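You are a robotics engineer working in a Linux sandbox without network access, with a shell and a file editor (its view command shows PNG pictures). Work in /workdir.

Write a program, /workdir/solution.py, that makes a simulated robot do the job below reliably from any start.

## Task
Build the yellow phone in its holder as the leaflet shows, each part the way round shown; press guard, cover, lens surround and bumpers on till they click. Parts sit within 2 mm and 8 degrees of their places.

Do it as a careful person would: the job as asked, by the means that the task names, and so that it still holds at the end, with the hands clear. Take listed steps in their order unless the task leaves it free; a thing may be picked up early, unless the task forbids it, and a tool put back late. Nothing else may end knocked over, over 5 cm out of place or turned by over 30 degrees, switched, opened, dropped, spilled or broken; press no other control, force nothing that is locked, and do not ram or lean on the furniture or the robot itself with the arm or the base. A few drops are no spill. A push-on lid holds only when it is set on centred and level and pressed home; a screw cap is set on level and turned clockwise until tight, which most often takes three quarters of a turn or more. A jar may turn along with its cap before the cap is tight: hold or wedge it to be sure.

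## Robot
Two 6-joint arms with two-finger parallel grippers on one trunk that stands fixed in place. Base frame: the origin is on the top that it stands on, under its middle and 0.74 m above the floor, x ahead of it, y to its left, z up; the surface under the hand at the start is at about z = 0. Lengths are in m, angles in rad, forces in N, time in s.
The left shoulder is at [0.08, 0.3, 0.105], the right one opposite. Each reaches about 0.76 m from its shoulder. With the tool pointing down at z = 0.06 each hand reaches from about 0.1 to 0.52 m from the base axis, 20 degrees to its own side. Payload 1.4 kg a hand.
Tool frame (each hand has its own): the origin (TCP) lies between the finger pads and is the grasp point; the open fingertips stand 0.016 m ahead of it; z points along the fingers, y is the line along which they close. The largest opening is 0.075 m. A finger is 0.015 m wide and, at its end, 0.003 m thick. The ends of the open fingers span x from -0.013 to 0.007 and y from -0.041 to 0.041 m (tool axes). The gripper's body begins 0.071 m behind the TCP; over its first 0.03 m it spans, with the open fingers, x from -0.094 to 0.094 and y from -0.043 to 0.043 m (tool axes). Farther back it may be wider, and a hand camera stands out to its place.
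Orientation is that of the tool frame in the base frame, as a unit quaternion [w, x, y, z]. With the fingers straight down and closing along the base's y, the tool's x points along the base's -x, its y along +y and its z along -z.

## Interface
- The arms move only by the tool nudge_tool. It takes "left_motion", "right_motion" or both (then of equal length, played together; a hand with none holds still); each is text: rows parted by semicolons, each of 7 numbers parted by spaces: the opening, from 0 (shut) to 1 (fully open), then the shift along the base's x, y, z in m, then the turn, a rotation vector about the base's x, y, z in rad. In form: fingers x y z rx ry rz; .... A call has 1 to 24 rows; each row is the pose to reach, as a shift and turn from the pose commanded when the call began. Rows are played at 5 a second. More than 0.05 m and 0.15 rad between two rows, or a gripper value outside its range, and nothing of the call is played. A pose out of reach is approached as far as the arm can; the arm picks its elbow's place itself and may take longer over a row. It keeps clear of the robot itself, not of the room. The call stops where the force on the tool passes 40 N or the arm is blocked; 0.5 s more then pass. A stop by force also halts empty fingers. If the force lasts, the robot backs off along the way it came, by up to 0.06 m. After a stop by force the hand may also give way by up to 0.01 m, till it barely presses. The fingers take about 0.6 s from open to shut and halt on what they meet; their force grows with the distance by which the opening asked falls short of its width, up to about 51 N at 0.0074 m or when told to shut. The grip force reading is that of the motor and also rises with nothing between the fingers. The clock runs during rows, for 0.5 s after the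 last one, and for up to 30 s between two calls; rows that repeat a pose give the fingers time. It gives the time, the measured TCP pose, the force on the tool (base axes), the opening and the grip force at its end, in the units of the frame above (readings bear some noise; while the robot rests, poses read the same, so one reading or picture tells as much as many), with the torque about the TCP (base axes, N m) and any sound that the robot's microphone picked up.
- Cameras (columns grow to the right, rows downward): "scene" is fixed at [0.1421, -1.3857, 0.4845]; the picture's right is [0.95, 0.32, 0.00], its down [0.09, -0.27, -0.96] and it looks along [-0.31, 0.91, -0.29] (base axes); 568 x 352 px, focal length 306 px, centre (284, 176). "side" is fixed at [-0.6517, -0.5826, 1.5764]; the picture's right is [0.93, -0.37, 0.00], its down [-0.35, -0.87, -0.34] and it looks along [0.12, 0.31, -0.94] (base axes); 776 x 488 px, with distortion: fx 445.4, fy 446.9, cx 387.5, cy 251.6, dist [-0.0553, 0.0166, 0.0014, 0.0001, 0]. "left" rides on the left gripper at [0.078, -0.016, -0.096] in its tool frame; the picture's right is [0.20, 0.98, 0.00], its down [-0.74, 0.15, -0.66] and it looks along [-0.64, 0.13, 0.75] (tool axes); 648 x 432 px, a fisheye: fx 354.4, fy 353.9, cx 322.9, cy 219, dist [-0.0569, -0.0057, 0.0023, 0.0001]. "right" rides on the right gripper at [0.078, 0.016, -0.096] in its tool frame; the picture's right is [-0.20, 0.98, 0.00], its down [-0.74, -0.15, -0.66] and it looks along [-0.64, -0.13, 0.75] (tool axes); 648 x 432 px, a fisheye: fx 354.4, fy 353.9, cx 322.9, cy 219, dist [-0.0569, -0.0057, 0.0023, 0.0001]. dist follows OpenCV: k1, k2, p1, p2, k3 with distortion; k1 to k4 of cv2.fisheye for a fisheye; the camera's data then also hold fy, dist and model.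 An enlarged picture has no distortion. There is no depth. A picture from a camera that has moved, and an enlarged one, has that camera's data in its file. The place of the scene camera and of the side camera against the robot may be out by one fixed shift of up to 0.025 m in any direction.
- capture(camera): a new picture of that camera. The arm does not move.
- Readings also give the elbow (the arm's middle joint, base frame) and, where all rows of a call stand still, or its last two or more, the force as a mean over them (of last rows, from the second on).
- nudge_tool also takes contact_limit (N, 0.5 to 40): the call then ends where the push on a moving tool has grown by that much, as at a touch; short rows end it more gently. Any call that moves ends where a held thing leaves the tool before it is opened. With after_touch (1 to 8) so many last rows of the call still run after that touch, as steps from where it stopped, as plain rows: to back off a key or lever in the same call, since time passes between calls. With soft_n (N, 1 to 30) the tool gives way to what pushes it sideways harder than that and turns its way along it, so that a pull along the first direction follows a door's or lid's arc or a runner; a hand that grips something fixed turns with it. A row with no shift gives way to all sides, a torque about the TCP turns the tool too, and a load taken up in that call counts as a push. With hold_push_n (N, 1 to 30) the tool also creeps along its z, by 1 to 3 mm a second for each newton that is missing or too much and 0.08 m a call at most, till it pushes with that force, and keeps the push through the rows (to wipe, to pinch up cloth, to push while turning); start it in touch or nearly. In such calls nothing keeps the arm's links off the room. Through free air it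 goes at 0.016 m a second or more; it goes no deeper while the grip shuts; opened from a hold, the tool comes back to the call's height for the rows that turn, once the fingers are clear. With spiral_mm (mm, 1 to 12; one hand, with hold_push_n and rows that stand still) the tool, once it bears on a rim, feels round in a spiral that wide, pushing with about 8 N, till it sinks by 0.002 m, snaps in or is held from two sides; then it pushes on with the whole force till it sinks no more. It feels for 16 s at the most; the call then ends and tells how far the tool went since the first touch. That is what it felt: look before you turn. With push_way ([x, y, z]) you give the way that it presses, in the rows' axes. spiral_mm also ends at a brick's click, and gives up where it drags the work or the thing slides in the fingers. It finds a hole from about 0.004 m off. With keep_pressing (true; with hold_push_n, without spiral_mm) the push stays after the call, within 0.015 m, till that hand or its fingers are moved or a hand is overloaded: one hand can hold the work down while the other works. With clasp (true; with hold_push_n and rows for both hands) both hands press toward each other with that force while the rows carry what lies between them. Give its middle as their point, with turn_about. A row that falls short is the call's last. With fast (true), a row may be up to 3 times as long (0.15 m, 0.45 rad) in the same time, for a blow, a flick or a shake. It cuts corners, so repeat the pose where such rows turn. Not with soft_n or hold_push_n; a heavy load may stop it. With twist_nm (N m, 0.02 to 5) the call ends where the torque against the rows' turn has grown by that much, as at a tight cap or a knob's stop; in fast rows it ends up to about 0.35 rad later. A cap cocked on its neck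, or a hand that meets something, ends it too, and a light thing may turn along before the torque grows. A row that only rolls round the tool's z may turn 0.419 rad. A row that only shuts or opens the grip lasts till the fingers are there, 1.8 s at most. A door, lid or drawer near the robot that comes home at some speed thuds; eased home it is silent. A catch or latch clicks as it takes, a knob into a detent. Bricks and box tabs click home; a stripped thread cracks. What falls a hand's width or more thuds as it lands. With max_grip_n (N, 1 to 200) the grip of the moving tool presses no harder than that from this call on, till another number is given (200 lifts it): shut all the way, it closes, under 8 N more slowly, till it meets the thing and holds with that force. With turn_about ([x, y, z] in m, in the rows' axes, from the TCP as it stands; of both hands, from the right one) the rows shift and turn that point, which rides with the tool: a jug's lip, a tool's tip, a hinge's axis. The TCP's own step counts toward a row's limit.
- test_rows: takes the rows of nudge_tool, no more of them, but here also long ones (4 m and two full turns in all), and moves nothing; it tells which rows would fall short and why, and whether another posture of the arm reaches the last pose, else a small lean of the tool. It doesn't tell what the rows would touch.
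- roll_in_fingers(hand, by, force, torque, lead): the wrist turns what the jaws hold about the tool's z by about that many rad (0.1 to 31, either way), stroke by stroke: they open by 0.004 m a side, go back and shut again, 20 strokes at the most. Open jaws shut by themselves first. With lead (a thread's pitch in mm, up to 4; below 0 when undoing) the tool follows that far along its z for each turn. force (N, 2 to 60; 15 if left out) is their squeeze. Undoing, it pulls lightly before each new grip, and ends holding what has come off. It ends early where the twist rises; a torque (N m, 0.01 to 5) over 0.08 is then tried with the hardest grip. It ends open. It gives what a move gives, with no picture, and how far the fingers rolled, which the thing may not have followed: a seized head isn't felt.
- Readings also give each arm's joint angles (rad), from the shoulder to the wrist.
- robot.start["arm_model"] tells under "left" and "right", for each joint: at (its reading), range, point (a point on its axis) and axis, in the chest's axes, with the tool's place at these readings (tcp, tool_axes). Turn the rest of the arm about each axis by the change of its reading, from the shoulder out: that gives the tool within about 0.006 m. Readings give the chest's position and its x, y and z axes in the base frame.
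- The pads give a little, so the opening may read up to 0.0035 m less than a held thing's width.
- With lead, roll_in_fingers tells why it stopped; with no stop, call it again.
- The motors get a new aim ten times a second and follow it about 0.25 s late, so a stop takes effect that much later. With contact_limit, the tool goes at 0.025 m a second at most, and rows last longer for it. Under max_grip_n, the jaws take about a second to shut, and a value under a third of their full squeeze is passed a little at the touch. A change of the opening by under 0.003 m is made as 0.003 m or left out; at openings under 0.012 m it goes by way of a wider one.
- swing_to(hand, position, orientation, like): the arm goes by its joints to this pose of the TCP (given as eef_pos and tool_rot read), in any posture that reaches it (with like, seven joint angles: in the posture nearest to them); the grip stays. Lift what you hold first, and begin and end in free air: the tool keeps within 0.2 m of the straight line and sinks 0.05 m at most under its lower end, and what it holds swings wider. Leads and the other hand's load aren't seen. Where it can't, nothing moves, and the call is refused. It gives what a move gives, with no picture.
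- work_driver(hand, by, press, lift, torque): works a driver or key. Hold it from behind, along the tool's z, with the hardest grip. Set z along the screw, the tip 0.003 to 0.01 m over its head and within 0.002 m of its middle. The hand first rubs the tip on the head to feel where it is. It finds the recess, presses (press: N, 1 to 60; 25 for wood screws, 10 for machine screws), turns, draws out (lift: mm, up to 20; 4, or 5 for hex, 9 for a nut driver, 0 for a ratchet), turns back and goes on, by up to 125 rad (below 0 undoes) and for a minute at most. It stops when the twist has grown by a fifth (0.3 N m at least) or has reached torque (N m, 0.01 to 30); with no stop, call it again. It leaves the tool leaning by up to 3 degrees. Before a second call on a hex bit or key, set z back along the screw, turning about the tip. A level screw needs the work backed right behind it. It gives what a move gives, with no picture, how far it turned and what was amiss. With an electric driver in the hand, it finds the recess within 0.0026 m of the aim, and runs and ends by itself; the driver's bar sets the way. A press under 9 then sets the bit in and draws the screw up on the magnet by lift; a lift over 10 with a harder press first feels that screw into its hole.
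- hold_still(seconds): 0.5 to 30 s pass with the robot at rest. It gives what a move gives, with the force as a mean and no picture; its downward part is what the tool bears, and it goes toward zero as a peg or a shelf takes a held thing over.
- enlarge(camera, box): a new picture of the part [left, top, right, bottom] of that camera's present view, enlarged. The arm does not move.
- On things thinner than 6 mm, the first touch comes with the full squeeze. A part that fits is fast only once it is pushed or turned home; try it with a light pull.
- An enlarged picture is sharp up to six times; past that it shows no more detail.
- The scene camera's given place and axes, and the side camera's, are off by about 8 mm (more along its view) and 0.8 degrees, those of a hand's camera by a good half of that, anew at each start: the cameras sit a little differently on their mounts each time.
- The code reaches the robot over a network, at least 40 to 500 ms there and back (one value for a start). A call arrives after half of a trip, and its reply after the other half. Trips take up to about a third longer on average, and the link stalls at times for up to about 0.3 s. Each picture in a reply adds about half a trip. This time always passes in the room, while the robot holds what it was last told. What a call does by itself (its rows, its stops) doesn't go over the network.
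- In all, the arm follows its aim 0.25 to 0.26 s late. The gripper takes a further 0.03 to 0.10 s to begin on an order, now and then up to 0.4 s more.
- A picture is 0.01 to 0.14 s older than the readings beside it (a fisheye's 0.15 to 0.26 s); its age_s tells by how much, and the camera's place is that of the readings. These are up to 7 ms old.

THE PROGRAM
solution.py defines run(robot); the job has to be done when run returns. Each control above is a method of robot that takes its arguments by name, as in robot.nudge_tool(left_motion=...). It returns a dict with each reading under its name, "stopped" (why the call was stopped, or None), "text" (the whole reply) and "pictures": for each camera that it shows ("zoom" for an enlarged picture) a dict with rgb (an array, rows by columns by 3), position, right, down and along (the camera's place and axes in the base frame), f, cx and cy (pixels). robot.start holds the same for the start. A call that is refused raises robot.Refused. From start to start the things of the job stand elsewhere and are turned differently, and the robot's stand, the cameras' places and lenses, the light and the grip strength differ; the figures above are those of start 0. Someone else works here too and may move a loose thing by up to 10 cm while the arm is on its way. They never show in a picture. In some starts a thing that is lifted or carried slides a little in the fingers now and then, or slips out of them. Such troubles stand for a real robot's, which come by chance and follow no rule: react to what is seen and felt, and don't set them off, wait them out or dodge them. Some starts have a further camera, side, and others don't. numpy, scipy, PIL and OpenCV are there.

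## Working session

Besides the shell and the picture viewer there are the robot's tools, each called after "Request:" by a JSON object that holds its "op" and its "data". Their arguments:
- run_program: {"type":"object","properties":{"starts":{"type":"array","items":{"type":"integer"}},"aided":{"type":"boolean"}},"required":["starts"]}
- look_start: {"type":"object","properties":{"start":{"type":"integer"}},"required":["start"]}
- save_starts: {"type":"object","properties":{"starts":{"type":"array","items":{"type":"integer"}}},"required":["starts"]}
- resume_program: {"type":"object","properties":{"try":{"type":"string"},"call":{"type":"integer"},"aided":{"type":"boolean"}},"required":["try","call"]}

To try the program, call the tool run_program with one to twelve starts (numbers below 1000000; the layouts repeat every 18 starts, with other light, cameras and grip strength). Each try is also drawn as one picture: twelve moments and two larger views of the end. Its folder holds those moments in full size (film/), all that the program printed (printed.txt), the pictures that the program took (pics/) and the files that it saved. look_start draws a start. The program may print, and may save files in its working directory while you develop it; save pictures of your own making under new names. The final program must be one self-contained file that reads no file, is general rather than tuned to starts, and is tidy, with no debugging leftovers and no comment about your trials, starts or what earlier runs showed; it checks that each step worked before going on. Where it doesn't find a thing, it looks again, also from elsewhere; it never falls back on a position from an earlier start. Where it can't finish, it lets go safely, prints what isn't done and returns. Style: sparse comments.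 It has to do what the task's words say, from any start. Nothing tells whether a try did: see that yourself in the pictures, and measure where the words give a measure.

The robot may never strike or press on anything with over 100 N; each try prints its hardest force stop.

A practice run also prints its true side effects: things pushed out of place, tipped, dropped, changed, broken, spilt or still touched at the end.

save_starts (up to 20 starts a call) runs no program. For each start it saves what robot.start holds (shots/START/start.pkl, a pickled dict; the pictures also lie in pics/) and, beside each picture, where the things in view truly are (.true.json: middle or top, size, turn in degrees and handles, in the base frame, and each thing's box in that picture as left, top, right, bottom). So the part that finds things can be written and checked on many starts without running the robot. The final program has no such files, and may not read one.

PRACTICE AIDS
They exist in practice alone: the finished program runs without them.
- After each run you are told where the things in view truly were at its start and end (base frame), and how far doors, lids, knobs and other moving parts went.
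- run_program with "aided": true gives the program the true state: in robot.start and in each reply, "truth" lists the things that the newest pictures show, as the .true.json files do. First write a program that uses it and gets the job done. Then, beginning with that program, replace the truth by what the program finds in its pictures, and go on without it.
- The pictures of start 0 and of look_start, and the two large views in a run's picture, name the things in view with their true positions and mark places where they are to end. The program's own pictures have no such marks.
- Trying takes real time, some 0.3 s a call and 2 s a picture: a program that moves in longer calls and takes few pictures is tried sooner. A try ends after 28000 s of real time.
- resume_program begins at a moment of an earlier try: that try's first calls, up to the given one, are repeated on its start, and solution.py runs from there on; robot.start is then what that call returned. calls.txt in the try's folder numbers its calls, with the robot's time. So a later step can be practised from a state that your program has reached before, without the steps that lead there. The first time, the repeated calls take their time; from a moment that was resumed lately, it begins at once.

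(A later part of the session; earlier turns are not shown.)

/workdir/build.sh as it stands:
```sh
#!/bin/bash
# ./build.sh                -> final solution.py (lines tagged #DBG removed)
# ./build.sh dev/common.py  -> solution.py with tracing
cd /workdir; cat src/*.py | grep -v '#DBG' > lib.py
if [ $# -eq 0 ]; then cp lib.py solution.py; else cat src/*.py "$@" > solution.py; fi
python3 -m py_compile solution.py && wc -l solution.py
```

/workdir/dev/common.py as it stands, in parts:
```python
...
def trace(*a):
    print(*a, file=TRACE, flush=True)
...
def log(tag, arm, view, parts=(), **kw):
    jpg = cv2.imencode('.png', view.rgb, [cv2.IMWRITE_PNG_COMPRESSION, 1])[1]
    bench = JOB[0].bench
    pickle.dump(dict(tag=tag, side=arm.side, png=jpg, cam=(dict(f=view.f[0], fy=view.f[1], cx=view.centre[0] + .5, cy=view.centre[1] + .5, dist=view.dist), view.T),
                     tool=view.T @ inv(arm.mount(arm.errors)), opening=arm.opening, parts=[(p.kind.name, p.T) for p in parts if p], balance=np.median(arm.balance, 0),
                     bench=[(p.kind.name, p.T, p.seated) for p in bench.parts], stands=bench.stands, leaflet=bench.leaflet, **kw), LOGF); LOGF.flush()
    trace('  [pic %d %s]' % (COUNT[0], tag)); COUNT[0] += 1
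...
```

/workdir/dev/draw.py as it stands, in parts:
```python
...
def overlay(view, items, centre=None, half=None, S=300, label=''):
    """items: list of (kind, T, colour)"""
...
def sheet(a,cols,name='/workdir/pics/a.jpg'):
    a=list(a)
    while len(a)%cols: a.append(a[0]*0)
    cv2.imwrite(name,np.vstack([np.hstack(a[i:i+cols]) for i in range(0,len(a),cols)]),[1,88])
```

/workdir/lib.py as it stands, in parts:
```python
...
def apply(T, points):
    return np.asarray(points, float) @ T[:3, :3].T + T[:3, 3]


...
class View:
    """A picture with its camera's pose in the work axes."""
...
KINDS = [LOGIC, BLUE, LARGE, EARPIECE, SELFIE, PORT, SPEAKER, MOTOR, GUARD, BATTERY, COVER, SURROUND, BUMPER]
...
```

```bash
cd /workdir && cat src/j_plan.py dev/common.py dev/draw.py
```

```text
TILTS = np.array([0, 8, -8, 16, -16, 24, -24, 32, -32, 39, -39]) * DEG
EASY = 9.0


class Move:
    """A way to take a part to a goal. The hold is the part's pose in the tool's axes."""

    def __init__(self, arm, part, hold, width, opening, goal, cost):
        self.arm, self.part, self.hold, self.goal, self.cost = arm, part, hold, goal, cost
        self.width, self.opening, self.least, self.final = width, opening, 0.6 * width, False

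    @property
    def outline(self):
        return apply(self.hold, self.part.kind.hull)

    def drop(self, relief):
        """How far over the goal the part must be let go for the fingers to have room."""
        return max(relief.lift(self.goal @ inv(self.hold), hand_points(self.width, self.width + 2.5, 0.3)), 0)


def closing_ways(part):
    """The lines along which the fingers can close on a part, with its width along each."""
    R, size = part.T[:3, :3], part.kind.size
    if part.kind.symmetry:
        return [(s * R[:, i], size[i]) for i in (0, 1) for s in (1, -1) if abs(R[2, i]) < 0.65 and size[i] < 66]
    if abs(R[2, 2]) > 0.97:
        return [(R @ turn(Z * a) @ X, size[0]) for a in np.arange(0, 360, 30) * DEG]
    return [(s * unit(np.cross(Z, R[:, 2])), size[0]) for s in (1, -1)]


def pad_area(part, tools):
    """The area in which a pad meets the part, and its middle's distance from the part's."""
    pad = np.stack(np.meshgrid(np.linspace(-5, 5, 11), 0, -np.arange(0.1, 9, 0.2)), -1).reshape(-1, 3)
    half = np.r_[part.kind.body.half, part.kind.body.z[1] / 2]
    holds = inv(part.T @ pose(half[2] * Z)) @ tools
    points = pad @ np.swapaxes(holds[:, :3, :3], 1, 2) + holds[:, None, :3, 3]
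    on = (abs(points) < half).all(-1)
    if not part.kind.symmetry:
        on &= norm(points[..., :2]) < 1.5
    count = on.sum(1)
    return count * (0.2 if part.kind.symmetry else 0.5), norm(
        (points * on[..., None]).sum(1) / np.maximum(count, 1)[:, None] * (1, 1, 0.3))


def grasp_families(part, relief):
    """For each closing line and tilt, the tool poses that hold the part and touch nothing else."""
    kind = part.kind
    body = apply(part.T, kind.body.hull())
    middle, height = body.mean(0), kind.body.z[1]
    for way, width in closing_ways(part):
        down = unit(way[2] * way - Z)
        side = np.cross(way, down)
        top, span = ((middle - body) @ down).max(), ((body - middle) @ side).max()
        openings = np.minimum(width + np.array([10, 6, 3.5]), OPEN)
        rooms = [hand_points(width, opening, margin) for opening, margin in zip(openings, (1.5, 1, 0.3))]
        for tilt in TILTS:
            depths = [d - 5.6 * abs(np.sin(tilt)) for d in (0.75, 1.4, 1.9, 2.4, 3.0, 3.8, 4.6, 5.6, 6.8, 8, 10)
                      if d < 2 * top + 0.8 + 3 * abs(tilt)]
            offsets = (0, 15, -15, 30, -30) if span > 50 else np.array([0, 2, -2, 4, -4, 6.5, -6.5]) + 4 * tilt
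            spots = np.array([middle + side * u + down * (d - top) for u in offsets for d in depths])
            tools = pose(spots, turn(way * tilt) @ np.c_[side, way, down])
            area, lever = pad_area(part, tools)
            free = np.array([relief.lift(tools, room) < -min(0.6, height / 5) for room in rooms])
            choice = free.argmax(0)
            cost = 25 / (area + 1) + 1.2 * lever / (span + 3) + 4 * tilt ** 2 + np.array([0, 0.5, 2])[choice]
            good = free.any(0) & (area > min(8, 5 * height))
            if good.any():
                yield tools[good], width, openings[choice[good]], cost[good]


def reach_cost(arm, tools):
    margin = np.minimum(arm.ease(tools), arm.joints_for(shifted(tools, 30 * Z))[1] + 0.02)
    return np.where(margin > 0.04, np.maximum(0.25 - margin, 0) * 5, np.inf)


def transfers(arms, part, goals, extra, relief, slack):
    """The best move to each goal that can be reached, cheapest first. Drops over slack count against it."""
    families = list(grasp_families(part, relief))
    if not families or not len(goals):
        return []
    carries = goals @ inv(part.T)
    firsts = np.array([family[0][0] for family in families])
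    lasts = carries @ firsts[:, None]
    reach = np.full((len(arms),) + lasts.shape[:2], np.inf)
    for cost, arm in zip(reach, arms):
        first = reach_cost(arm, firsts)
        rows, columns = np.nonzero(np.isfinite(first)[:, None] & (lasts[..., 2, 2] < -0.74))
        if len(rows):
            cost[rows, columns] = first[rows] + reach_cost(arm, lasts[rows, columns])
    bounds = reach.min(0) + np.array([family[3].min() for family in families])[:, None] + extra
    moves = {}
    for i, k in zip(*np.unravel_index(np.argsort(bounds, None)[:400], bounds.shape)):
        if bounds[i, k] < (moves[k].cost if k in moves else np.inf):
            tools, width, openings, costs = families[i]
            drop = np.maximum(relief.lift(carries[k] @ tools, hand_points(width, width + 2.5, 0.3)), 0)
            total = bounds[i, k] - costs.min() + costs + 0.1 * drop + 0.8 * np.maximum(drop - slack, 0)
            j = total.argmin()
            if drop[j] < slack + 7 and (k not in moves or total[j] < moves[k].cost):
                moves[k] = Move(arms[reach[:, i, k].argmin()], part, inv(tools[j]) @ part.T, width, openings[j],
                                goals[k], total[j])
    return sorted(moves.values(), key=lambda move: move.cost)


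def free_spots(arms, kind, relief):
    """Roomy points of the mat: one handy for each arm and one for both."""
    points = np.stack(np.mgrid[-170:190:2, -270:270:2, :1], -1)[:, :, 0] + MAT_TOP * Z
    room = 2 * cv2.distanceTransform((relief.at(points) == MAT_TOP).astype(np.uint8), cv2.DIST_L2, 5) - kind.radius
    awkward = [abs(norm(points - apply(arm.base, arm.chain.points[0]))  - 330) + 0.3 * norm(points) for arm in arms]
    costs = [cost + 4 * np.maximum(30 - room, 0) + 1000 * (room < 8) for cost in awkward + [np.max(awkward, 0)]]
    return np.unique([points.reshape(-1, 3)[cost.argmin()] for cost in costs], axis=0)


def resting_poses(part, up, spots, leans):
    """Poses on the mat in which the part's own direction `up` is on top, or nearly so."""
    now = part.T[2, :3]
    for lean in leans:
        top = turn(unit(np.cross(up, now)) * min(lean, np.arccos(np.clip(up @ now, -1, 1)))) @ up
        R = Rotation.align_vectors([Z], [top])[0].as_matrix()
        R = turn(Z * np.arange(0, 360, 30)[:, None] * DEG) @ R
        for spot in spots:
            centres = spot - (part.kind.hull - part.kind.middle).dot(top).min() * Z
            for T in pose(centres - R @ part.kind.middle, R):
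                yield T, lean


def sides_of(part):
    """The directions of the part that can be on top when it rests, from upright to upside down."""
    now = part.T[2, :3]
    across = [X, -X, Y, -Y] if part.kind.symmetry or abs(now[2]) > 0.97 else [unit(now * (1, 1, 0))]
    return [[Z], across if part.kind.chunky else [], [-Z]]


class Planner:
    """Chooses the next move for a part: to its place, or first onto the mat to turn it or take it anew."""

    def __init__(self, arms, bench, part, place):
        self.arms, self.place, self.relief = arms, place, bench.relief(part)
        self.spots = free_spots(arms, part.kind, self.relief)

    def staging(self, part, ups, leans):
        options = [option for up in ups if up @ part.T[2, :3] > -0.3
                   for option in resting_poses(part, up, self.spots, leans)]
        goals = np.array([T for T, _ in options]).reshape(-1, 4, 4)
        yaws = np.arctan2(goals[:, 1, 0], goals[:, 0, 0]) * (part.kind.symmetry or 0)
        tall = goals[:, 2, :3].dot(part.kind.size * (1, 1, 0)) ** 2 / part.kind.radius ** 2
        extra = np.array([4 * lean for _, lean in options]) + tall - (goals[:, 2, 2] > 0.9) * (np.cos(yaws) - 1) / 2
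        return transfers(self.arms, part, goals, extra, self.relief, 0)

    def progress(self, part):
        """The moves that bring a part to its place or nearer to upright."""
        rank = np.digitize(-part.T[2, 2], (-0.7, 0.7))
        if tilt_of(part.T) > 6 * DEG:
            for ups in sides_of(part)[:rank + (not part.flat)]:
                moves = [move for move in self.staging(part, ups, (0, 6 * DEG, 13 * DEG)) if move.cost < 2 * EASY]
                if moves:
                    return moves
            return []
        n = part.kind.symmetry or 12
        goals = self.place @ pose(R=turn(Z * np.arange(n)[:, None] * 2 * np.pi / n))
        moves = transfers(self.arms, part, goals, 0, self.relief, part.kind.mouth - 1)
        for move in moves:
            move.final = True
        return moves

    def plan(self, part):
        moves = self.progress(part)
        if moves and moves[0].final and moves[0].cost < EASY:
            return moves[0]
        options = [move for move in moves if not move.final][:8]
        if not options:
            sides = sum(sides_of(part), [])
            options = self.staging(part, [max(sides, key=lambda up: up @ part.T[2, :3])], (0,))[:12]
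        limit = moves[0].cost - 2 if moves and moves[0].final else 1.5 * EASY
        for move in options:
            up = max(sum(sides_of(Part(part.kind, move.goal)), []), key=lambda up: up @ move.goal[2, :3])
            level = Rotation.align_vectors([Z], [move.goal[:3, :3] @ up])[0].as_matrix()
            rest = Part(part.kind, pose(move.goal[:3, 3], level @ move.goal[:3, :3]))
            rest.T[2, 3] += MAT_TOP - rest.bottom
            if any(onward.cost < limit for onward in self.progress(rest)):
                return move
        return next(iter(moves + options), None)


def pressing_pose(arm, part, relief, beside):
    """A tool pose and opening with which the fingertips bear on the part's top and on nothing beside it."""
    kind = part.kind
    opening = 13.4 * (kind is SURROUND)
    way = part.middle - apply(arm.base, arm.chain.points[0])
    leans = np.arange(-4, 5)[:, None] * 8 * DEG * (Y if opening else unit(np.cross(Z, way)))
    rolls = turn(Z * np.arange(0, 360, 180 if opening else 15)[:, None] * DEG) @ DOWN
    R = (turn(leans)[:, None] @ rolls).reshape(-1, 3, 3)
    R = R[np.isfinite(reach_cost(arm, pose(part.middle, R)))]
    shifts = np.stack(np.mgrid[-2:3, -2:3, :1], -1).reshape(-1, 3) * 1.2 * (not opening)
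    # A leaning fingertip touches with its lowest corner, which is to come down near the middle.
    low = R[:, :, 0] * np.clip(-R[:, 2, :1] * 30, -5, 5)
    tools = pose(part.middle + shifts[:, None] - low, R).reshape(-1, 4, 4)
    if not len(tools):
        return None, opening
    tools = shifted(tools, relief.lift(tools, hand_points(opening - 0.6, opening, 0))[:, None] * Z)
    room = np.array([beside.lift(tools, hand_points(opening - 0.6, opening, margin)) < -0.3 for margin in (0.3, 1, 2, 3)])
    cost = (reach_cost(arm, tools) + 6 * (1 + tools[:, 2, 2]) ** 0.5 + 0.4 * np.repeat(norm(shifts), len(R))
            + 0.4 * norm(gap(tools, arm.tool)[:, 3:]) - room.sum(0) - 5 * room[0])
    return tools[cost.argmin()], opening


import pickle, time, traceback
np.set_printoptions(precision=2, suppress=True, linewidth=220)
TRACE = open('trace.txt', 'w'); LOGF = open('log.pkl', 'wb'); COUNT = [0, 0]; T0 = time.time()
def trace(*a):
    print(*a, file=TRACE, flush=True)
def describe(p):
    if p is None: return 'none'
    return '%s %s t%.0f y%.0f w%.0f sh%.2f su%.2f' % (p.kind.name, p.middle.round(1), tilt_of(p.T) / DEG, np.arctan2(p.T[1, 0], p.T[0, 0]) / DEG, p.worth, p.share, p.support)
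def log(tag, arm, view, parts=(), **kw):
    jpg = cv2.imencode('.png', view.rgb, [cv2.IMWRITE_PNG_COMPRESSION, 1])[1]
    bench = JOB[0].bench
    pickle.dump(dict(tag=tag, side=arm.side, png=jpg, cam=(dict(f=view.f[0], fy=view.f[1], cx=view.centre[0] + .5, cy=view.centre[1] + .5, dist=view.dist), view.T),
                     tool=view.T @ inv(arm.mount(arm.errors)), opening=arm.opening, parts=[(p.kind.name, p.T) for p in parts if p], balance=np.median(arm.balance, 0),
                     bench=[(p.kind.name, p.T, p.seated) for p in bench.parts], stands=bench.stands, leaflet=bench.leaflet, **kw), LOGF); LOGF.flush()
    trace('  [pic %d %s]' % (COUNT[0], tag)); COUNT[0] += 1
_play = Arm.play
def _traced_play(self, path, grip=None, **options):
    whole = 'slip'
    try:
        whole = _play(self, path, grip, **options)
        return whole
    finally:
        off = gap(path[-1], self.read)
        extra = [l for l in self.reply['text'].split('\n') if l and not l.startswith(('left_', 'right_', 'chest', 'clock', 'left joints', 'right joints'))]
        trace('.%.0f' % self.reply['clock'], self.side[0], len(path), options or '', self.tool[:3, 3].round(1), 'off', off[:3].round(1), (off[3:] / DEG).round(1), 'F', self.force, 'op %.1f' % self.opening,
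              '' if whole is True else 'BROKEN', extra or '')
Arm.play = _traced_play
JOB = []
_init = Job.__init__
def _job_init(self, robot):
    _init(self, robot); JOB.append(self)
Job.__init__ = _job_init
_run = run
def run(robot):
    try:
        _run(robot)
    except Exception:
        trace(traceback.format_exc()); raise
    finally:
        trace('END real %.0f s, cpu %.0f s' % (time.time() - T0, time.process_time()))
import cv2, numpy as np
def overlay(view, items, centre=None, half=None, S=300, label=''):
    """items: list of (kind, T, colour)"""
    im=view.rgb[...,::-1]
    if centre is not None:
        c=view.project(np.asarray(centre,float)); h=half*view.pixels_per_mm(np.asarray(centre,float))
    else: c=np.array(im.shape[1::-1])/2; h=max(im.shape[:2])/2
    k=S/(2*h); M=np.array([[-k,0,S/2+k*c[0]],[0,-k,S/2+k*c[1]]])
    out=cv2.warpAffine(cv2.GaussianBlur(im,(0,0),max(.01,.4/k)) if k<1 else np.ascontiguousarray(im),M,(S,S),flags=cv2.INTER_CUBIC)
    for kind,T,col in items:
        for u in view.project(kind.shape.visible_edges(T,view.eye)[0]):
            p=M@np.r_[u,1]
            if 0<=p[0]<S and 0<=p[1]<S: cv2.circle(out,(int(p[0]*8),int(p[1]*8)),6,col,-1,cv2.LINE_AA,3)
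    cv2.putText(out,label,(4,14),0,0.45,(0,255,255),1)
    return out
def sheet(a,cols,name='/workdir/pics/a.jpg'):
    a=list(a)
    while len(a)%cols: a.append(a[0]*0)
    cv2.imwrite(name,np.vstack([np.hstack(a[i:i+cols]) for i in range(0,len(a),cols)]),[1,88])
```

```bash
cd /workdir && cat > dev/v.py <<'EOF'
"""dev/v.py RUN cols size i[:half[:raw]] ... -> pics/a.jpg"""
import sys, pickle, glob; sys.path[:0]=['/workdir','/workdir/dev']
import cv2, numpy as np
from lib import *
from draw import *
def load(run):
    d=run if '/' in run else glob.glob('/workdir/runs/'+run+'*')[0]
    f=open(d+'/log.pkl','rb'); out=[]
    while True:
        try: out.append(pickle.load(f))
        except Exception: break
    return out
K={k.name:k for k in KINDS}
def view_of(e):
    c=dict(e['cam'][0]); c['rgb']=cv2.imdecode(e['png'],1)
    return View(c,e['cam'][1])
if __name__=='__main__':
    L=load(sys.argv[1]); ims=[]; S=int(sys.argv[3])
    args=[]
    for a in sys.argv[4:]:
        p=a.split(':')
        if '-' in p[0]:
            lo,hi=p[0].split('-'); args+=[[str(i)]+p[1:] for i in range(int(lo),int(hi)+1)]
        else: args.append(p)
    for p in args:
        e=L[int(p[0])]; v=view_of(e)
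        items=[(K[n],T,(0,255,0)) for n,T in e['parts']]
        half=float(p[1]) if len(p)>1 and p[1] else None
        centre=None
        if half:
            centre=apply(items[0][1],items[0][0].middle) if items else e.get('P',e['tool'][:3,3])
        elif e['tag'] in('tile','search'): items+=[(K[n],T,(255,0,255)) for n,T,_ in e['bench']]
        if len(p)>2: items=[]
        ims.append(overlay(v,items,centre,half,S,'%s %s %s'%(p[0],e['tag'],e['side'][0])))
    sheet(ims,int(sys.argv[2]))
EOF
cat > dev/s.sh <<'EOF'
#!/bin/bash
# summary of runs: dev/s.sh 018
for d in /workdir/runs/$1*; do echo "## $d"; grep -E '^(=====|!!!|END|Traceback|[A-Za-z]*Error)|JAMMED' $d/trace.txt | cut -c1-${2:-110}; done
EOF
chmod +x dev/s.sh; ./build.sh dev/common.py
```

```text
1913 solution.py
```

Request:
{"op": "run_program", "data": {"starts": [1,4]}}

```text
start 1: the program ran to its end; ended at 1793 s after 986 calls; force stops 1, the hardest at 40 N; side effects: none; picture: runs/018_start1/film.png
truly, at the start (base frame, m): large camera module middle [0.4, 0.332, 0.004], turned -129.0 degrees; blue camera module middle [0.272, 0.146, 0.013], turned -177.0 degrees; selfie camera module middle [0.282, 0.287, 0.012], turned -56.0 degrees; black loudspeaker middle [0.28, -0.092, 0.013], turned 127.0 degrees; green port board middle [0.265, -0.13, 0.018], turned -90.0 degrees; green logic board middle [0.35, 0.175, 0.018], turned -90.0 degrees; orange-banded battery middle [0.405, -0.108, 0.013], turned 104.0 degrees; white board guard middle [0.35, 0.245, 0.018], turned -90.0 degrees; ribbed back cover middle [0.38, 0.04, 0.019], turned -90.0 degrees; silver lens surround middle [0.365, -0.175, 0.018], turned -90.0 degrees; yellow polishing cloth middle [0.358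, -0.389, 0.016], its own corners [[0.353, -0.392, 0.001], [0.312, -0.481, 0.002], [0.373, -0.497, 0.009], [0.438, -0.272, 0.003]], 36% lying open; purple screen cloth middle [0.367, 0.508, 0.014], its own corners [[0.26, 0.552, 0.009], [0.276, 0.529, 0.001], [0.446, 0.484, 0.001], [0.441, 0.59, 0.001]], 36% lying open; blue work board middle [0.28, 0.04, 0.009], turned -90.0 degrees; yellow phone frame middle [0.27, 0.04, 0.016], turned -90.0 degrees; phone building leaflet middle [0.555, 0.034, 0.133], turned -90.0 degrees
truly, at the end (base frame, m): blue camera module middle [0.261, 0.097, 0.017], turned -180.0 degrees; red earpiece middle [0.248, 0.097, 0.016], turned 90.0 degrees; vibration motor middle [0.251, -0.013, 0.016], turned -90.0 degrees; black loudspeaker middle [0.288, -0.013, 0.017], turned -90.0 degrees; green port board middle [0.269, -0.014, 0.015], turned -90.0 degrees; green logic board middle [0.27, 0.075, 0.015], turned -91.0 degrees; orange-banded battery middle [0.27, 0.03, 0.017], turned -90.0 degrees; white board guard middle [0.27, 0.075, 0.019], turned -89.0 degrees; ribbed back cover middle [0.27, 0.04, 0.024], turned -90.0 degrees; silver lens surround middle [0.27, 0.092, 0.028], turned -90.0 degrees; orange corner bumper middle [0.161, 0.1, 0.012], turned -118.0 degrees; orange corner bumper middle [0.106, -0.174, 0.003], turned -102.0 degrees; orange corner bumper middle [0.148, -0.171, 0.012], turned -109.0 degrees; yellow polishing cloth middle [0.358, -0.389, 0.016], its own corners [[0.353, -0.392, 0.001], [0.312, -0.481, 0.002], [0.373, -0.497, 0.009], [0.438, -0.272, 0.003]], 36% lying open; purple screen cloth middle [0.367, 0.508, 0.014], its own corners [[0.26, 0.552, 0.009], [0.276, 0.529, 0.001], [0.446, 0.484, 0.001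], [0.441, 0.59, 0.001]], 36% lying open; yellow phone frame middle [0.27, 0.04, 0.016], turned -90.0 degrees
earpiece: the earpiece is not as it was
earpiece: the earpiece is not as it was
earpiece: the earpiece is not as it was
earpiece: the fingers did not get hold of the earpiece
lens surround: the lens surround did not go home
lens surround: the lens surround is not as it was
lens surround: the lens surround is not as it was
lens surround: the lens surround is not as it was
lens surround: the lens surround is not as it was
lens surround: the lens surround is not as it was
lens surround: the lens surround is not as it was
lens surround: the lens surround is not as it was
lens surround: the lens surround is not as it was
lens surround: the lens surround is not as it was
lens surround: the lens surround is not as it was
lens surround: the lens surround is not as it was
lens surround: the lens surround is not as it was
lens surround: the lens surround is not as it was
Gave up: the lens surround is not in its place. Not built in: lens surround, bumper, bumper, bumper, bumper

start 4: the program ran to its end; ended at 2876 s after 1594 calls; force stops 0; side effects: none; picture: runs/018_start4/film.png
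truly, at the start (base frame, m): large camera module middle [0.449, 0.305, 0.004], turned -44.0 degrees; blue camera module middle [0.404, 0.347, 0.004], turned -132.0 degrees; selfie camera module middle [0.503, 0.114, 0.003], turned -163.0 degrees; red earpiece middle [0.275, 0.21, 0.012], turned -16.0 degrees; black loudspeaker middle [0.302, -0.083, 0.013], turned 175.0 degrees; green port board middle [0.315, -0.13, 0.018], turned -90.0 degrees; green logic board middle [0.4, 0.175, 0.018], turned -90.0 degrees; orange-banded battery middle [0.469, -0.08, 0.013], turned 163.0 degrees; white board guard middle [0.4, 0.245, 0.018], turned -90.0 degrees; ribbed back cover middle [0.43, 0.04, 0.019], turned -90.0 degrees; silver lens surround middle [0.415, -0.175, 0.018], turned -90.0 degrees; yellow polishing cloth middle [0.408, -0.389, 0.016], its own corners [[0.403, -0.392, 0.001], [0.362, -0.481, 0.002], [0.423, -0.497, 0.009], [0.488, -0.272, 0.003]], 36% lying open; purple screen cloth middle [0.417, 0.508, 0.014], its own corners [[0.31, 0.552, 0.009], [0.326, 0.529, 0.001], [0.496, 0.484, 0.001], [0.491, 0.59, 0.001]], 36% lying open; yellow phone frame middle [0.32, 0.04, 0.016], turned -90.0 degrees; blue work board middle [0.33, 0.04, 0.009], turned -90.0 degrees; phone building leaflet middle [0.627, 0.023, 0.133], turned -91.0 degrees
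truly, at the end (base frame, m): selfie camera module middle [0.343, 0.097, 0.016], turned 179.0 degrees; red earpiece middle [0.298, 0.097, 0.016], turned -91.0 degrees; vibration motor middle [0.301, -0.013, 0.016], turned 90.0 degrees; black loudspeaker middle [0.338, -0.014, 0.017], turned -90.0 degrees; green port board middle [0.32, -0.014, 0.015], turned -91.0 degrees; green logic board middle [0.321, 0.074, 0.015], turned -91.0 degrees; orange-banded battery middle [0.321, 0.03, 0.017], turned -91.0 degrees; white board guard middle [0.32, 0.075, 0.019], turned -89.0 degrees; ribbed back cover middle [0.32, 0.04, 0.024], turned -90.0 degrees; orange corner bumper middle [0.096, 0.02, 0.003], turned 23.0 degrees; orange corner bumper middle [0.155, -0.232, 0.003], turned 123.0 degrees; orange corner bumper middle [0.228, -0.094, 0.012], turned -47.0 degrees; yellow polishing cloth middle [0.408, -0.389, 0.016], its own corners [[0.403, -0.392, 0.001], [0.362, -0.481, 0.002], [0.423, -0.497, 0.009], [0.488, -0.272, 0.003]], 36% lying open; purple screen cloth middle [0.417, 0.508, 0.014], its own corners [[0.31, 0.552, 0.009], [0.326, 0.529, 0.001], [0.496, 0.484, 0.001], [0.491, 0.59, 0.001]], 36% lying open; yellow phone frame middle [0.32, 0.04, 0.016], turned -90.0 degrees; blue work board middle [0.33, 0.04, 0.009], turned -90.0 degrees
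lens surround: the lens surround did not go home
Gave up: the lens surround is not in its place. Not built in: lens surround, bumper, bumper, bumper, bumper
```

```bash
cd /workdir; dev/s.sh 018 150
```

```text
## /workdir/runs/018_start1
===== logic board left final cost 3.0 hold [0.01 0.   0.05] tilts 0.14032661753608977 0.5340644605418277 25.0 35.0 [ 0.   34.43 13.3 ]
===== blue camera left final cost 0.8 hold [0.   0.   1.45] tilts 0.01150548928174544 0.00568238426149037 12.0 22.0 [-8.75 56.95 13.3 ]
===== large camera left final cost 2.3 hold [0.01 0.   4.42] tilts 1.0436700762918463 0.18372294993235982 15.0 25.0 [ 7.27 56.95 13.3 ]
===== earpiece left final cost 4.7 hold [0.   0.   4.15] tilts 0.025918680174982 0.014627270001369652 10.0 20.0 [-22.21  56.95  13.3 ]
!!! the earpiece is not as it was
===== earpiece left final cost 4.7 hold [ 0.   -0.    4.15] tilts 0.016463694172216492 0.009007594608277714 10.0 20.0 [-22.21  56.95  13.3 ]
!!! the earpiece is not as it was
===== earpiece left final cost 4.7 hold [ 0.   -0.    4.15] tilts 0.01428287993030608 0.012857794176625248 10.0 20.0 [-22.21  56.95  13.3 ]
!!! the earpiece is not as it was
===== earpiece left final cost 4.7 hold [0.   0.   4.15] tilts 0.019322487044433956 0.013108414700297999 10.0 20.0 [-22.21  56.95  13.3 ]
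!!! the fingers did not get hold of the earpiece
===== earpiece left final cost 4.7 hold [0.   0.   4.15] tilts 0.020572129184245114 0.007411016349351485 10.0 20.0 [-22.21  56.95  13.3 ]
===== selfie camera left final cost 3.4 hold [-2.01  0.    4.26] tilts 0.024234019376535798 0.1078590561020576 10.0 20.0 [22.27 56.95 13.3 ]
===== port board right final cost 3.4 hold [-0.01  0.   -0.24] tilts 0.2183606744213762 0.5986365799989528 16.0 26.0 [  0.   -53.59  13.3 ]
===== loudspeaker right final cost 3.3 hold [-0.   0.   5.7] tilts 0.02949502489849465 0.0004939639486281067 16.4 26.4 [ 18.88 -53.59  13.3 ]
===== vibration motor left final cost 1.5 hold [0.   0.   1.55] tilts 0.0433589944103403 0.006818549044027122 9.0 19.0 [-19.01 -53.59  13.3 ]
===== guard left final cost 2.0 hold [0.82 0.   1.81] tilts 8.000004246277342 8.051068912737435 28.1 38.1 [ 0.   34.43 17.2 ]
===== battery right final cost 1.8 hold [-0.   -0.    4.61] tilts 0.028787856630600572 0.02200782784666444 60.0 70.0 [  0.   -10.55  13.3 ]
===== cover left final cost 1.6 hold [-0.   -0.    1.12] tilts 0.10458419779965311 0.016635065915266978 59.4 69.4 [ 0.   0.  21.7]
===== lens surround right final cost 0.9 hold [0.62 0.   0.37] tilts 8.000000595672361 8.066975888256565 18.8 28.8 [ 0.  55.1 24.7]
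!!! the lens surround did not go home
===== lens surround left relay cost 1.1 hold [ 2.22 -0.    0.83] tilts 0.2701647786695389 7.402832249076312 33.9 43.9 [-102.  -50.    9.]
!!! the lens surround is not as it was
===== lens surround left relay cost 1.1 hold [ 2.22 -0.    0.82] tilts 0.4632795119314892 7.306640569908353 33.9 43.9 [-92. -56.   9.]
!!! the lens surround is not as it was
===== lens surround left relay cost 1.1 hold [ 2.22 -0.    0.82] tilts 0.30951250153972865 7.333204060493529 33.9 43.9 [-102.  -50.    9.]
!!! the lens surround is not as it was
===== lens surround left relay cost 1.1 hold [ 2.22 -0.    0.81] tilts 0.3613277264009298 7.271766911402722 33.9 43.9 [-92. -56.   9.]
!!! the lens surround is not as it was
===== lens surround left relay cost 1.1 hold [ 2.22 -0.    0.82] tilts 0.3340710831402589 7.321110919672208 33.9 43.9 [-92. -56.   9.]
!!! the lens surround is not as it was
===== lens surround left relay cost 1.1 hold [ 2.22 -0.    0.82] tilts 0.2654146239002273 7.30287515427014 33.9 43.9 [-92. -56.   9.]
!!! the lens surround is not as it was
===== lens surround left relay cost 1.1 hold [ 2.22 -0.    0.81] tilts 0.3020592885353608 7.2645490206926695 33.9 43.9 [-102.  -50.    9.]
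!!! the lens surround is not as it was
===== lens surround left relay cost 1.1 hold [ 2.22 -0.    0.82] tilts 0.38838619667163243 7.3477512468392945 33.9 43.9 [-92. -56.   9.]
!!! the lens surround is not as it was
===== lens surround left relay cost 1.1 hold [ 2.22 -0.    0.83] tilts 0.30433940454128106 7.357978965834462 33.9 43.9 [-102.  -50.    9.]
!!! the lens surround is not as it was
===== lens surround left relay cost 1.1 hold [ 2.22 -0.    0.81] tilts 0.3211331691046553 7.287692383689347 33.9 43.9 [-102.  -50.    9.]
!!! the lens surround is not as it was
===== lens surround left relay cost 1.1 hold [ 2.22 -0.    0.82] tilts 0.19012422280340502 7.3316314634187165 33.9 43.9 [-102.  -50.    9.]
!!! the lens surround is not as it was
===== lens surround left relay cost 1.1 hold [ 2.22 -0.    0.82] tilts 0.3419310146103669 7.315148991995017 33.9 43.9 [-92. -56.   9.]
!!! the lens surround is not as it was
===== lens surround left relay cost 1.1 hold [ 2.22 -0.    0.82] tilts 0.23005406322718613 7.347878475400876 33.9 43.9 [-92. -56.   9.]
!!! the lens surround is not as it was
END real 1312 s, cpu 108 s
## /workdir/runs/018_start4
===== logic board left final cost 3.0 hold [ 0.    0.   -0.08] tilts 0.1328992068720254 0.25103487641126776 25.0 35.0 [ 0.   34.43 13.3 ]
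===== blue camera left final cost 1.3 hold [-0.04  0.    4.24] tilts 0.3205579824089 0.8430329353724915 12.0 22.0 [-8.75 56.95 13.3 ]
===== large camera left final cost 2.9 hold [ 4.  -0.   4.4] tilts 0.021912089803407753 0.014672340730783162 15.0 25.0 [ 7.27 56.95 13.3 ]
===== earpiece left final cost 4.7 hold [-0.    0.    4.15] tilts 0.03635858417720783 0.00572851934987284 10.0 20.0 [-22.21  56.95  13.3 ]
===== selfie camera left final cost 4.8 hold [ 2.23 -0.    3.73] tilts 16.000000023328795 15.980366784398711 10.0 20.0 [22.27 56.95 13.3 ]
===== port board right final cost 3.5 hold [0.  0.  0.3] tilts 0.006365886485554029 0.001301746413417959 16.0 26.0 [  0.   -53.59  13.3 ]
===== loudspeaker right final cost 3.3 hold [-0.    0.    5.71] tilts 0.02003960836904639 0.02949196763788109 16.4 26.4 [ 18.88 -53.59  13.3 ]
===== vibration motor left final cost 1.2 hold [-0.    0.    1.55] tilts 0.02977724789340641 0.015249377621643134 9.0 19.0 [-19.01 -53.59  13.3 ]
===== guard left final cost 2.0 hold [ 0.82 -0.    1.79] tilts 8.000013175610093 8.005736011391434 28.1 38.1 [ 0.   34.43 17.2 ]
===== battery right final cost 3.7 hold [1.4  0.   5.89] tilts 8.000245211821948 8.089963350981463 54.6 64.6 [  0.   -10.55  13.3 ]
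===== cover left final cost 2.0 hold [ 0.21 -0.    1.49] tilts 8.003821403853124 7.896152696425418 59.4 69.4 [ 0.   0.  21.7]
===== lens surround right final cost 1.2 hold [1.2  0.   0.23] tilts 16.02047100125239 15.005807591896911 33.9 43.9 [ 0.  55.1 24.7]
!!! the lens surround did not go home
END real 1889 s, cpu 139 s
```

View /workdir/runs/018_start1/film.png

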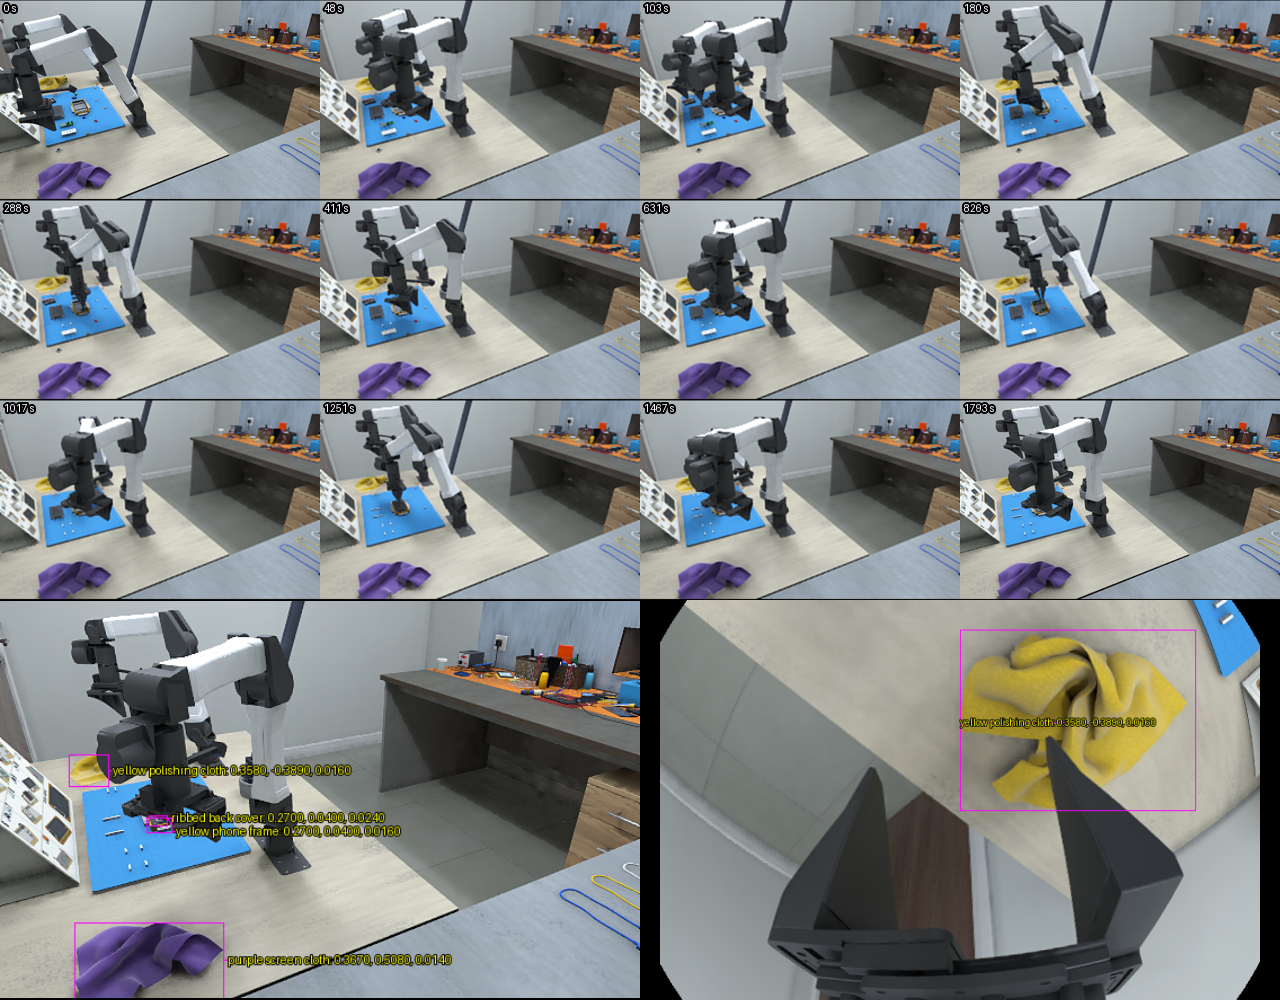

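```bash
cd /workdir && grep -n -E '=====' runs/018_start1/trace.txt | cut -c1-40 | head -20; tail -8 runs/018_start1/trace.txt | cut -c1-250; awk '/===== lens surround right/{f=1} f{print; n++} n>75{exit}' runs/018_start1/trace.txt | cut -c1-200
```

```text
119:===== logic board left final cost 3.
198:===== blue camera left final cost 0.
259:===== large camera left final cost 2
319:===== earpiece left final cost 4.7 h
342:===== earpiece left final cost 4.7 h
365:===== earpiece left final cost 4.7 h
388:===== earpiece left final cost 4.7 h
417:===== earpiece left final cost 4.7 h
482:===== selfie camera left final cost 
557:===== port board right final cost 3.
633:===== loudspeaker right final cost 3
705:===== vibration motor left final cos
773:===== guard left final cost 2.0 hold
853:===== battery right final cost 1.8 h
961:===== cover left final cost 1.6 hold
1057:===== lens surround right final cos
1203:===== lens surround left relay cost
1231:===== lens surround left relay cost
1259:===== lens surround left relay cost
1287:===== lens surround left relay cost
  track lens surround [ 0.2 51.  26.9] t7 y-0 w357 sh-0.28 su0.87 [-0.01  0.03  0.15] [ 0.14  0.22 -0.2 ]
  [pic 219 track]
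!!! the lens surround is not as it was
.1787 l 2 {'max_grip_n': 200} [ 0.1 49.6 34.5] off [ 0.7 -0.1 -0.3] [-0.3 -0.1  0. ] F [ 0.  -0.2  0. ] op 47.6  ['stops so far: 1, the hardest at 40 N']
.1788 l 2  [-1.5 50.3 40.3] off [ 1.6 -0.8  1.7] [-0.2 -0.1  0.1] F [-1.2  1.1  0. ] op 47.6  ['stops so far: 1, the hardest at 40 N']
.1789 l 2  [-2.6 51.3 78. ] off [ 1.1 -1.   2. ] [-0.2 -0.1  0.1] F [-0.6  1.1 -0.3] op 47.6  ['stops so far: 1, the hardest at 40 N']
.1793 l 18  [-23.4 375.4 148.9] off [ 1.  -0.4  1. ] [ 0.1 -0.5 -0.1] F [ 0.  -1.7 -0.4] op 74.5  ['stops so far: 1, the hardest at 40 N']
END real 1312 s, cpu 108 s
===== lens surround right final cost 0.9 hold [0.62 0.   0.37] tilts 8.000000595672361 8.066975888256565 18.8 28.8 [ 0.  55.1 24.7]
.1270 r 5  [  95.  -213.7   41.9] off [ 0.9 -1.1  0.1] [ 0.  -0.3 -0.1] F [3.  1.5 1.1] op 29.0  ['stops so far: 1, the hardest at 40 N']
.1271 r 2  [  94.9 -213.5   36.1] off [ 1.  -1.3 -1.7] [-0.  -0.2 -0.1] F [-0.5  0.7 -0.4] op 29.0  ['stops so far: 1, the hardest at 40 N']
  rig 0.91 223 [0.27 0.49 0.65] [ 0.24 -0.02  0.  ] sd [0.1  0.11 0.19]
  track lens surround [  95.3 -214.9   17.6] t0 y-0 w639 sh0.16 su0.87 [-0.03 -0.14 -0.01] [-0.    0.01 -0.3 ]
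  [pic 142 track]
.1275 r 16  [  95.4 -214.2   24.6] off [ 0.4 -0.7  0.2] [-0.2 -0.2 -0.3] F [ 0.5 -0.3 -1. ] op 29.0  ['stops so far: 1, the hardest at 40 N']
  rig 0.91 208 [ 0.18 -0.61 -0.08] [-0.02 -0.02 -0.14] sd [0.1  0.07 0.17]
  track lens surround [  95.3 -214.9   17.6] t0 y-0 w712 sh0.17 su0.90 [ 0.01 -0.01 -0.01] [0.   0.01 0.02]
  [pic 143 track]
.1276 r 3  [  96.2 -215.1   18.6] off [-0.4  0.3 -2.4] [-0.3  0.1 -0.1] F [-1.4 -1.   0.3] op 29.0  ['stops so far: 1, the hardest at 40 N']
.1280 r 16  [  95.1 -214.6   15.7] off [ 0.7 -0.3  0.6] [-0.1 -0.1 -0. ] F [-0.4 -0.9 -0.9] op 29.0  ['stops so far: 1, the hardest at 40 N']
.1284 r 16  [  95.3 -214.7   15.6] off [ 0.6 -0.2  0.8] [-0.1 -0.3 -0. ] F [-1.  -1.  -0.8] op 29.0  ['stops so far: 1, the hardest at 40 N']
.1288 r 16  [  96.  -214.8   16.6] off [-0.1  0.  -0.3] [-0.1 -0.2 -0.2] F [-0.9 -0.1 -0.7] op 29.0  ['stops so far: 1, the hardest at 40 N']
  rig 0.91 192 [ 0.06  0.07 -0.1 ] [-0.   -0.02  0.02] sd [0.1  0.06 0.17]
  track lens surround [  95.3 -214.9   17.6] t0 y-0 w634 sh0.15 su0.86 [ 0.02  0.02 -0.01] [ 0.    0.01 -0.06]
  [pic 144 track]
  miss [ 0.18 -0.08  0.17]
.1289 r 2 {'max_grip_n': 200} [  96.1 -215.    16.5] off [-0.2  0.2 -0.3] [-0.1 -0.2 -0.1] F [-0.2 -0.2  0.3] op 17.1  ['stops so far: 1, the hardest at 40 N']
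.1290 r 2  [  96.1 -215.    16.5] off [-0.2  0.2 -0.3] [-0.1 -0.2 -0.1] F [-0.3  0.   0.1] op 17.1  ['stops so far: 1, the hardest at 40 N']
  held 17.1 18.8
.1291 r 3  [  94.8 -215.4   21.5] off [1.3 0.4 3.2] [ 0.2 -0.5 -0. ] F [ 0.6  1.6 -0.9] op 17.1  ['stops so far: 1, the hardest at 40 N']
.1292 r 2  [  94.2 -216.    39.8] off [0.6 0.6 2.2] [ 0.1 -0.1  0. ] F [ 0.4  0.4 -0.5] op 17.1  ['stops so far: 1, the hardest at 40 N']
.1295 r 11  [ 0.3 55.6 44.1] off [ 0.5 -0.6 -2.1] [-0.1  0.  -0. ] F [-2.6 -4.2 -1.3] op 17.1  ['stops so far: 1, the hardest at 40 N']
.1296 r 2  [ 0.3 55.2 37.2] off [ 0.5 -0.1 -2.8] [-0.1  0.  -0.1] F [ 0.8  0.3 -0.6] op 17.1  ['stops so far: 1, the hardest at 40 N']
  rig 1.00 112 [-1.25 -0.82 -0.68] [-0.15 -0.01  0.05] sd [0.48 0.08 0.86]
  slide lens surround [-1.  54.4 37.3] t2 y0 w438 sh-0.04 su0.87 [ 0.75 -0.04 -0.25] [ 0.11 -1.74  0.22]
  in hand lens surround [-1.6 54.4 37.5] t0 y0 w606 sh0.00 su0.96 [-0.13  0.01  0.07] [-0.02  0.31  0.01]
  [pic 145 in hand]
  miss [ 1.58  0.69 -2.08] [ 0.08 -0.28 -0.12]
.1300 r 16  [-0.3 56.8 27.9] off [ 1.  -1.8  0.1] [-0.2  0.   0.2] F [1.1 0.9 0.4] op 17.1  ['stops so far: 1, the hardest at 40 N']
.1304 r 16  [ 1.  55.8 28.6] off [-0.3 -0.7 -0.5] [-0.2 -0.1 -0.1] F [0.2 0.5 0.7] op 17.1  ['stops so far: 1, the hardest at 40 N']
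.1308 r 16  [ 0.7 55.8 28.5] off [-0.1 -0.7 -0.5] [-0.4 -0.1 -0.2] F [-0.7 -0.5 -1.1] op 17.1  ['stops so far: 1, the hardest at 40 N']
.1312 r 16  [ 0.4 55.7 29.1] off [ 0.3 -0.6 -1.1] [-0.3 -0.1 -0. ] F [-0.1 -0.1 -0.4] op 17.1  ['stops so far: 1, the hardest at 40 N']
  rig 1.00 75 [0.41 0.65 0.01] [-0.03  0.02  0.03] sd [0.27 0.09 0.41]
  in hand lens surround [ 0.1 56.3 30.2] t0 y0 w569 sh-0.05 su0.94 [-0.13  0.    0.05] [-0.03  0.16 -0.09]
  [pic 146 in hand]
  miss [-0.12 -1.22 -1.05] [-0.24  0.04 -0.14]
.1316 r 16  [ 0.9 56.2 28.4] off [-0.2 -1.2 -0.5] [-0.4  0.2 -0.1] F [0.5 0.4 0.1] op 17.1  ['stops so far: 1, the hardest at 40 N']
.1320 r 16  [ 1.  56.3 28.1] off [-0.3 -1.2 -0.1] [-0.1  0.1 -0. ] F [-0.4 -0.5 -0.1] op 17.1  ['stops so far: 1, the hardest at 40 N']
.1323 r 16  [-0.7 53.6 28.3] off [ 1.4  1.5 -0. ] [ 0.5 -0.2 -0.2] F [-0.8 -0.1  0.1] op 17.1  ['stops so far: 1, the hardest at 40 N']
.1327 r 16  [ 1.7 56.5 28. ] off [-1.1 -1.4 -0.1] [-0.4  0.1  0.2] F [-0.7 -0.2  0.2] op 17.1  ['stops so far: 1, the hardest at 40 N']
  rig 1.00 75 [-0.64  0.04 -0.05] [-0.09 -0.03  0.13] sd [0.27 0.09 0.4 ]
  in hand lens surround [ 0.4 56.5 28.9] t0 y0 w587 sh-0.06 su0.96 [-0.13  0.    0.06] [-0.03  0.22 -0.18]
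  [pic 147 in hand]
  miss [-0.36 -1.42  0.18] [-0.31  0.08 -0.01]
.1331 r 16  [ 0.7 56.4 28.7] off [-0.  -1.3 -0.7] [-0.2  0.1 -0.1] F [ 1.4  0.5 -0.3] op 17.1  ['stops so far: 1, the hardest at 40 N']
.1335 r 16  [ 0.7 56.2 28.2] off [-0.  -1.1 -0.3] [-0.4  0.  -0. ] F [-0.1  1.6  0.1] op 17.1  ['stops so far: 1, the hardest at 40 N']
.1339 r 16  [ 0.4 52.2 28.1] off [0.3 2.9 0.2] [ 0.4 -0.1  0. ] F [-0.3  0.1  1.2] op 17.1  ['stops so far: 1, the hardest at 40 N']
.1343 r 16  [ 1.  56.4 28.3] off [-0.3 -1.3 -0.3] [0.  0.1 0. ] F [ 0.2 -0.6 -1. ] op 17.1  ['stops so far: 1, the hardest at 40 N']
  rig 1.00 76 [ 0.17  0.13 -0.  ] [-0.    0.01  0.02] sd [0.27 0.09 0.4 ]
  in hand lens surround [ 0.5 56.5 29.4] t0 y0 w611 sh-0.05 su0.97 [-0.12  0.    0.07] [-0.03  0.22 -0.18]
  [pic 148 in hand]
  miss [-0.46 -1.43 -0.24] [ 0.04  0.06 -0.02]
.1347 r 16  [ 0.3 56.5 28.2] off [ 0.4 -1.4 -0.1] [-0.1  0.1 -0. ] F [-0.5 -0.8  0. ] op 17.1  ['stops so far: 1, the hardest at 40 N']
.1350 r 16  [ 1.3 56.5 27.5] off [-0.6 -1.4  0.4] [-0.3  0.2 -0. ] F [ 0.2  1.3 -0.2] op 17.1  ['stops so far: 1, the hardest at 40 N']
.1354 r 16  [ 1.3 56.2 28.4] off [-0.7 -1.2 -0.5] [-0.2  0.1  0.1] F [-0.2  0.8 -0.1] op 17.1  ['stops so far: 1, the hardest at 40 N']
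.1358 r 16  [ 0.8 56.2 28.4] off [-0.2 -1.1 -0.5] [-0.4  0.1 -0. ] F [-1.5 -0.6 -0.4] op 17.1  ['stops so far: 1, the hardest at 40 N']
  rig 1.00 73 [0.3  0.38 0.17] [ 0.07  0.   -0.07] sd [0.27 0.09 0.41]
  in hand lens surround [ 0.4 56.5 29.6] t1 y-0 w574 sh-0.06 su0.95 [-0.12  0.    0.06] [-0.03  0.2  -0.18]
  [pic 149 in hand]
  miss [-0.43 -1.46 -0.45] [-0.49  0.15  0.03]
.1362 r 16  [-0.3 51.2 28.1] off [1.  3.9 0.4] [ 0.9 -0.4 -0.1] F [-0.4 -0.7 -0.1] op 17.1  ['stops so far: 1, the hardest at 40 N']
.1366 r 16  [ 1.8 54.3 27.8] off [-1.2  0.9  0.2] [-0.1  0.1 -0.1] F [-0.3  0.7  0.7] op 17.1  ['stops so far: 1, the hardest at 40 N']
.1370 r 16  [ 1.1 55.1 28.9] off [-0.5  0.  -0.9] [-0.2  0.1  0. ] F [-0.4 -1.1 -0.2] op 17.1  ['stops so far: 1, the hardest at 40 N']
.1373 r 16  [ 1.1 57.1 27.4] off [-0.5 -2.   0.5] [-0.4 -0.1  0.4] F [-0.7 -0.9 -0.4] op 17.1  ['stops so far: 1, the hardest at 40 N']
  rig 1.00 74 [-0.25 -0.58 -0.  ] [-0.09 -0.01  0.14] sd [0.28 0.09 0.41]
  in hand lens surround [ 0.2 56.5 28.4] t0 y-0 w550 sh-0.06 su0.99 [-0.12 -0.05  0.06] [-0.    0.26 -0.06]
  [pic 150 in hand]
  miss [-0.18 -1.38  0.7 ] [-0.24 -0.14  0.42]
.1378 r 16  [ 0.3 56.2 28. ] off [ 0.4 -1.1 -0.1] [-0.4  0.1 -0.1] F [0.  1.4 1. ] op 17.1  ['stops so far: 1, the hardest at 40 N']
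.1381 r 16  [ 0.4 56.3 28.1] off [ 0.3 -1.1 -0. ] [-0.1  0.1 -0.1] F [ 0.   0.  -0.2] op 17.1  ['stops so far: 1, the hardest at 40 N']
.1385 r 16  [ 0.8 56.2 28.2] off [-0.1 -1.1 -0.2] [-0.3  0.2 -0.2] F [ 0.  -0.7 -0.6] op 17.1  ['stops so far: 1, the hardest at 40 N']
.1389 r 16  [-0.6 53.1 28.2] off [1.4 2.  0.1] [ 0.5 -0.2 -0.2] F [-1.4 -1.  -0.7] op 17.1  ['stops so far: 1, the hardest at 40 N']
  drop 0.15339386097830854 mouth 2
.1393 r 16  [ 1.2 54.4 27.6] off [-0.6  0.7 -3.5] [ 0.1 -0.   0.2] F [0.7 2.9 1. ] op 17.1  ['stops so far: 1, the hardest at 40 N']
```

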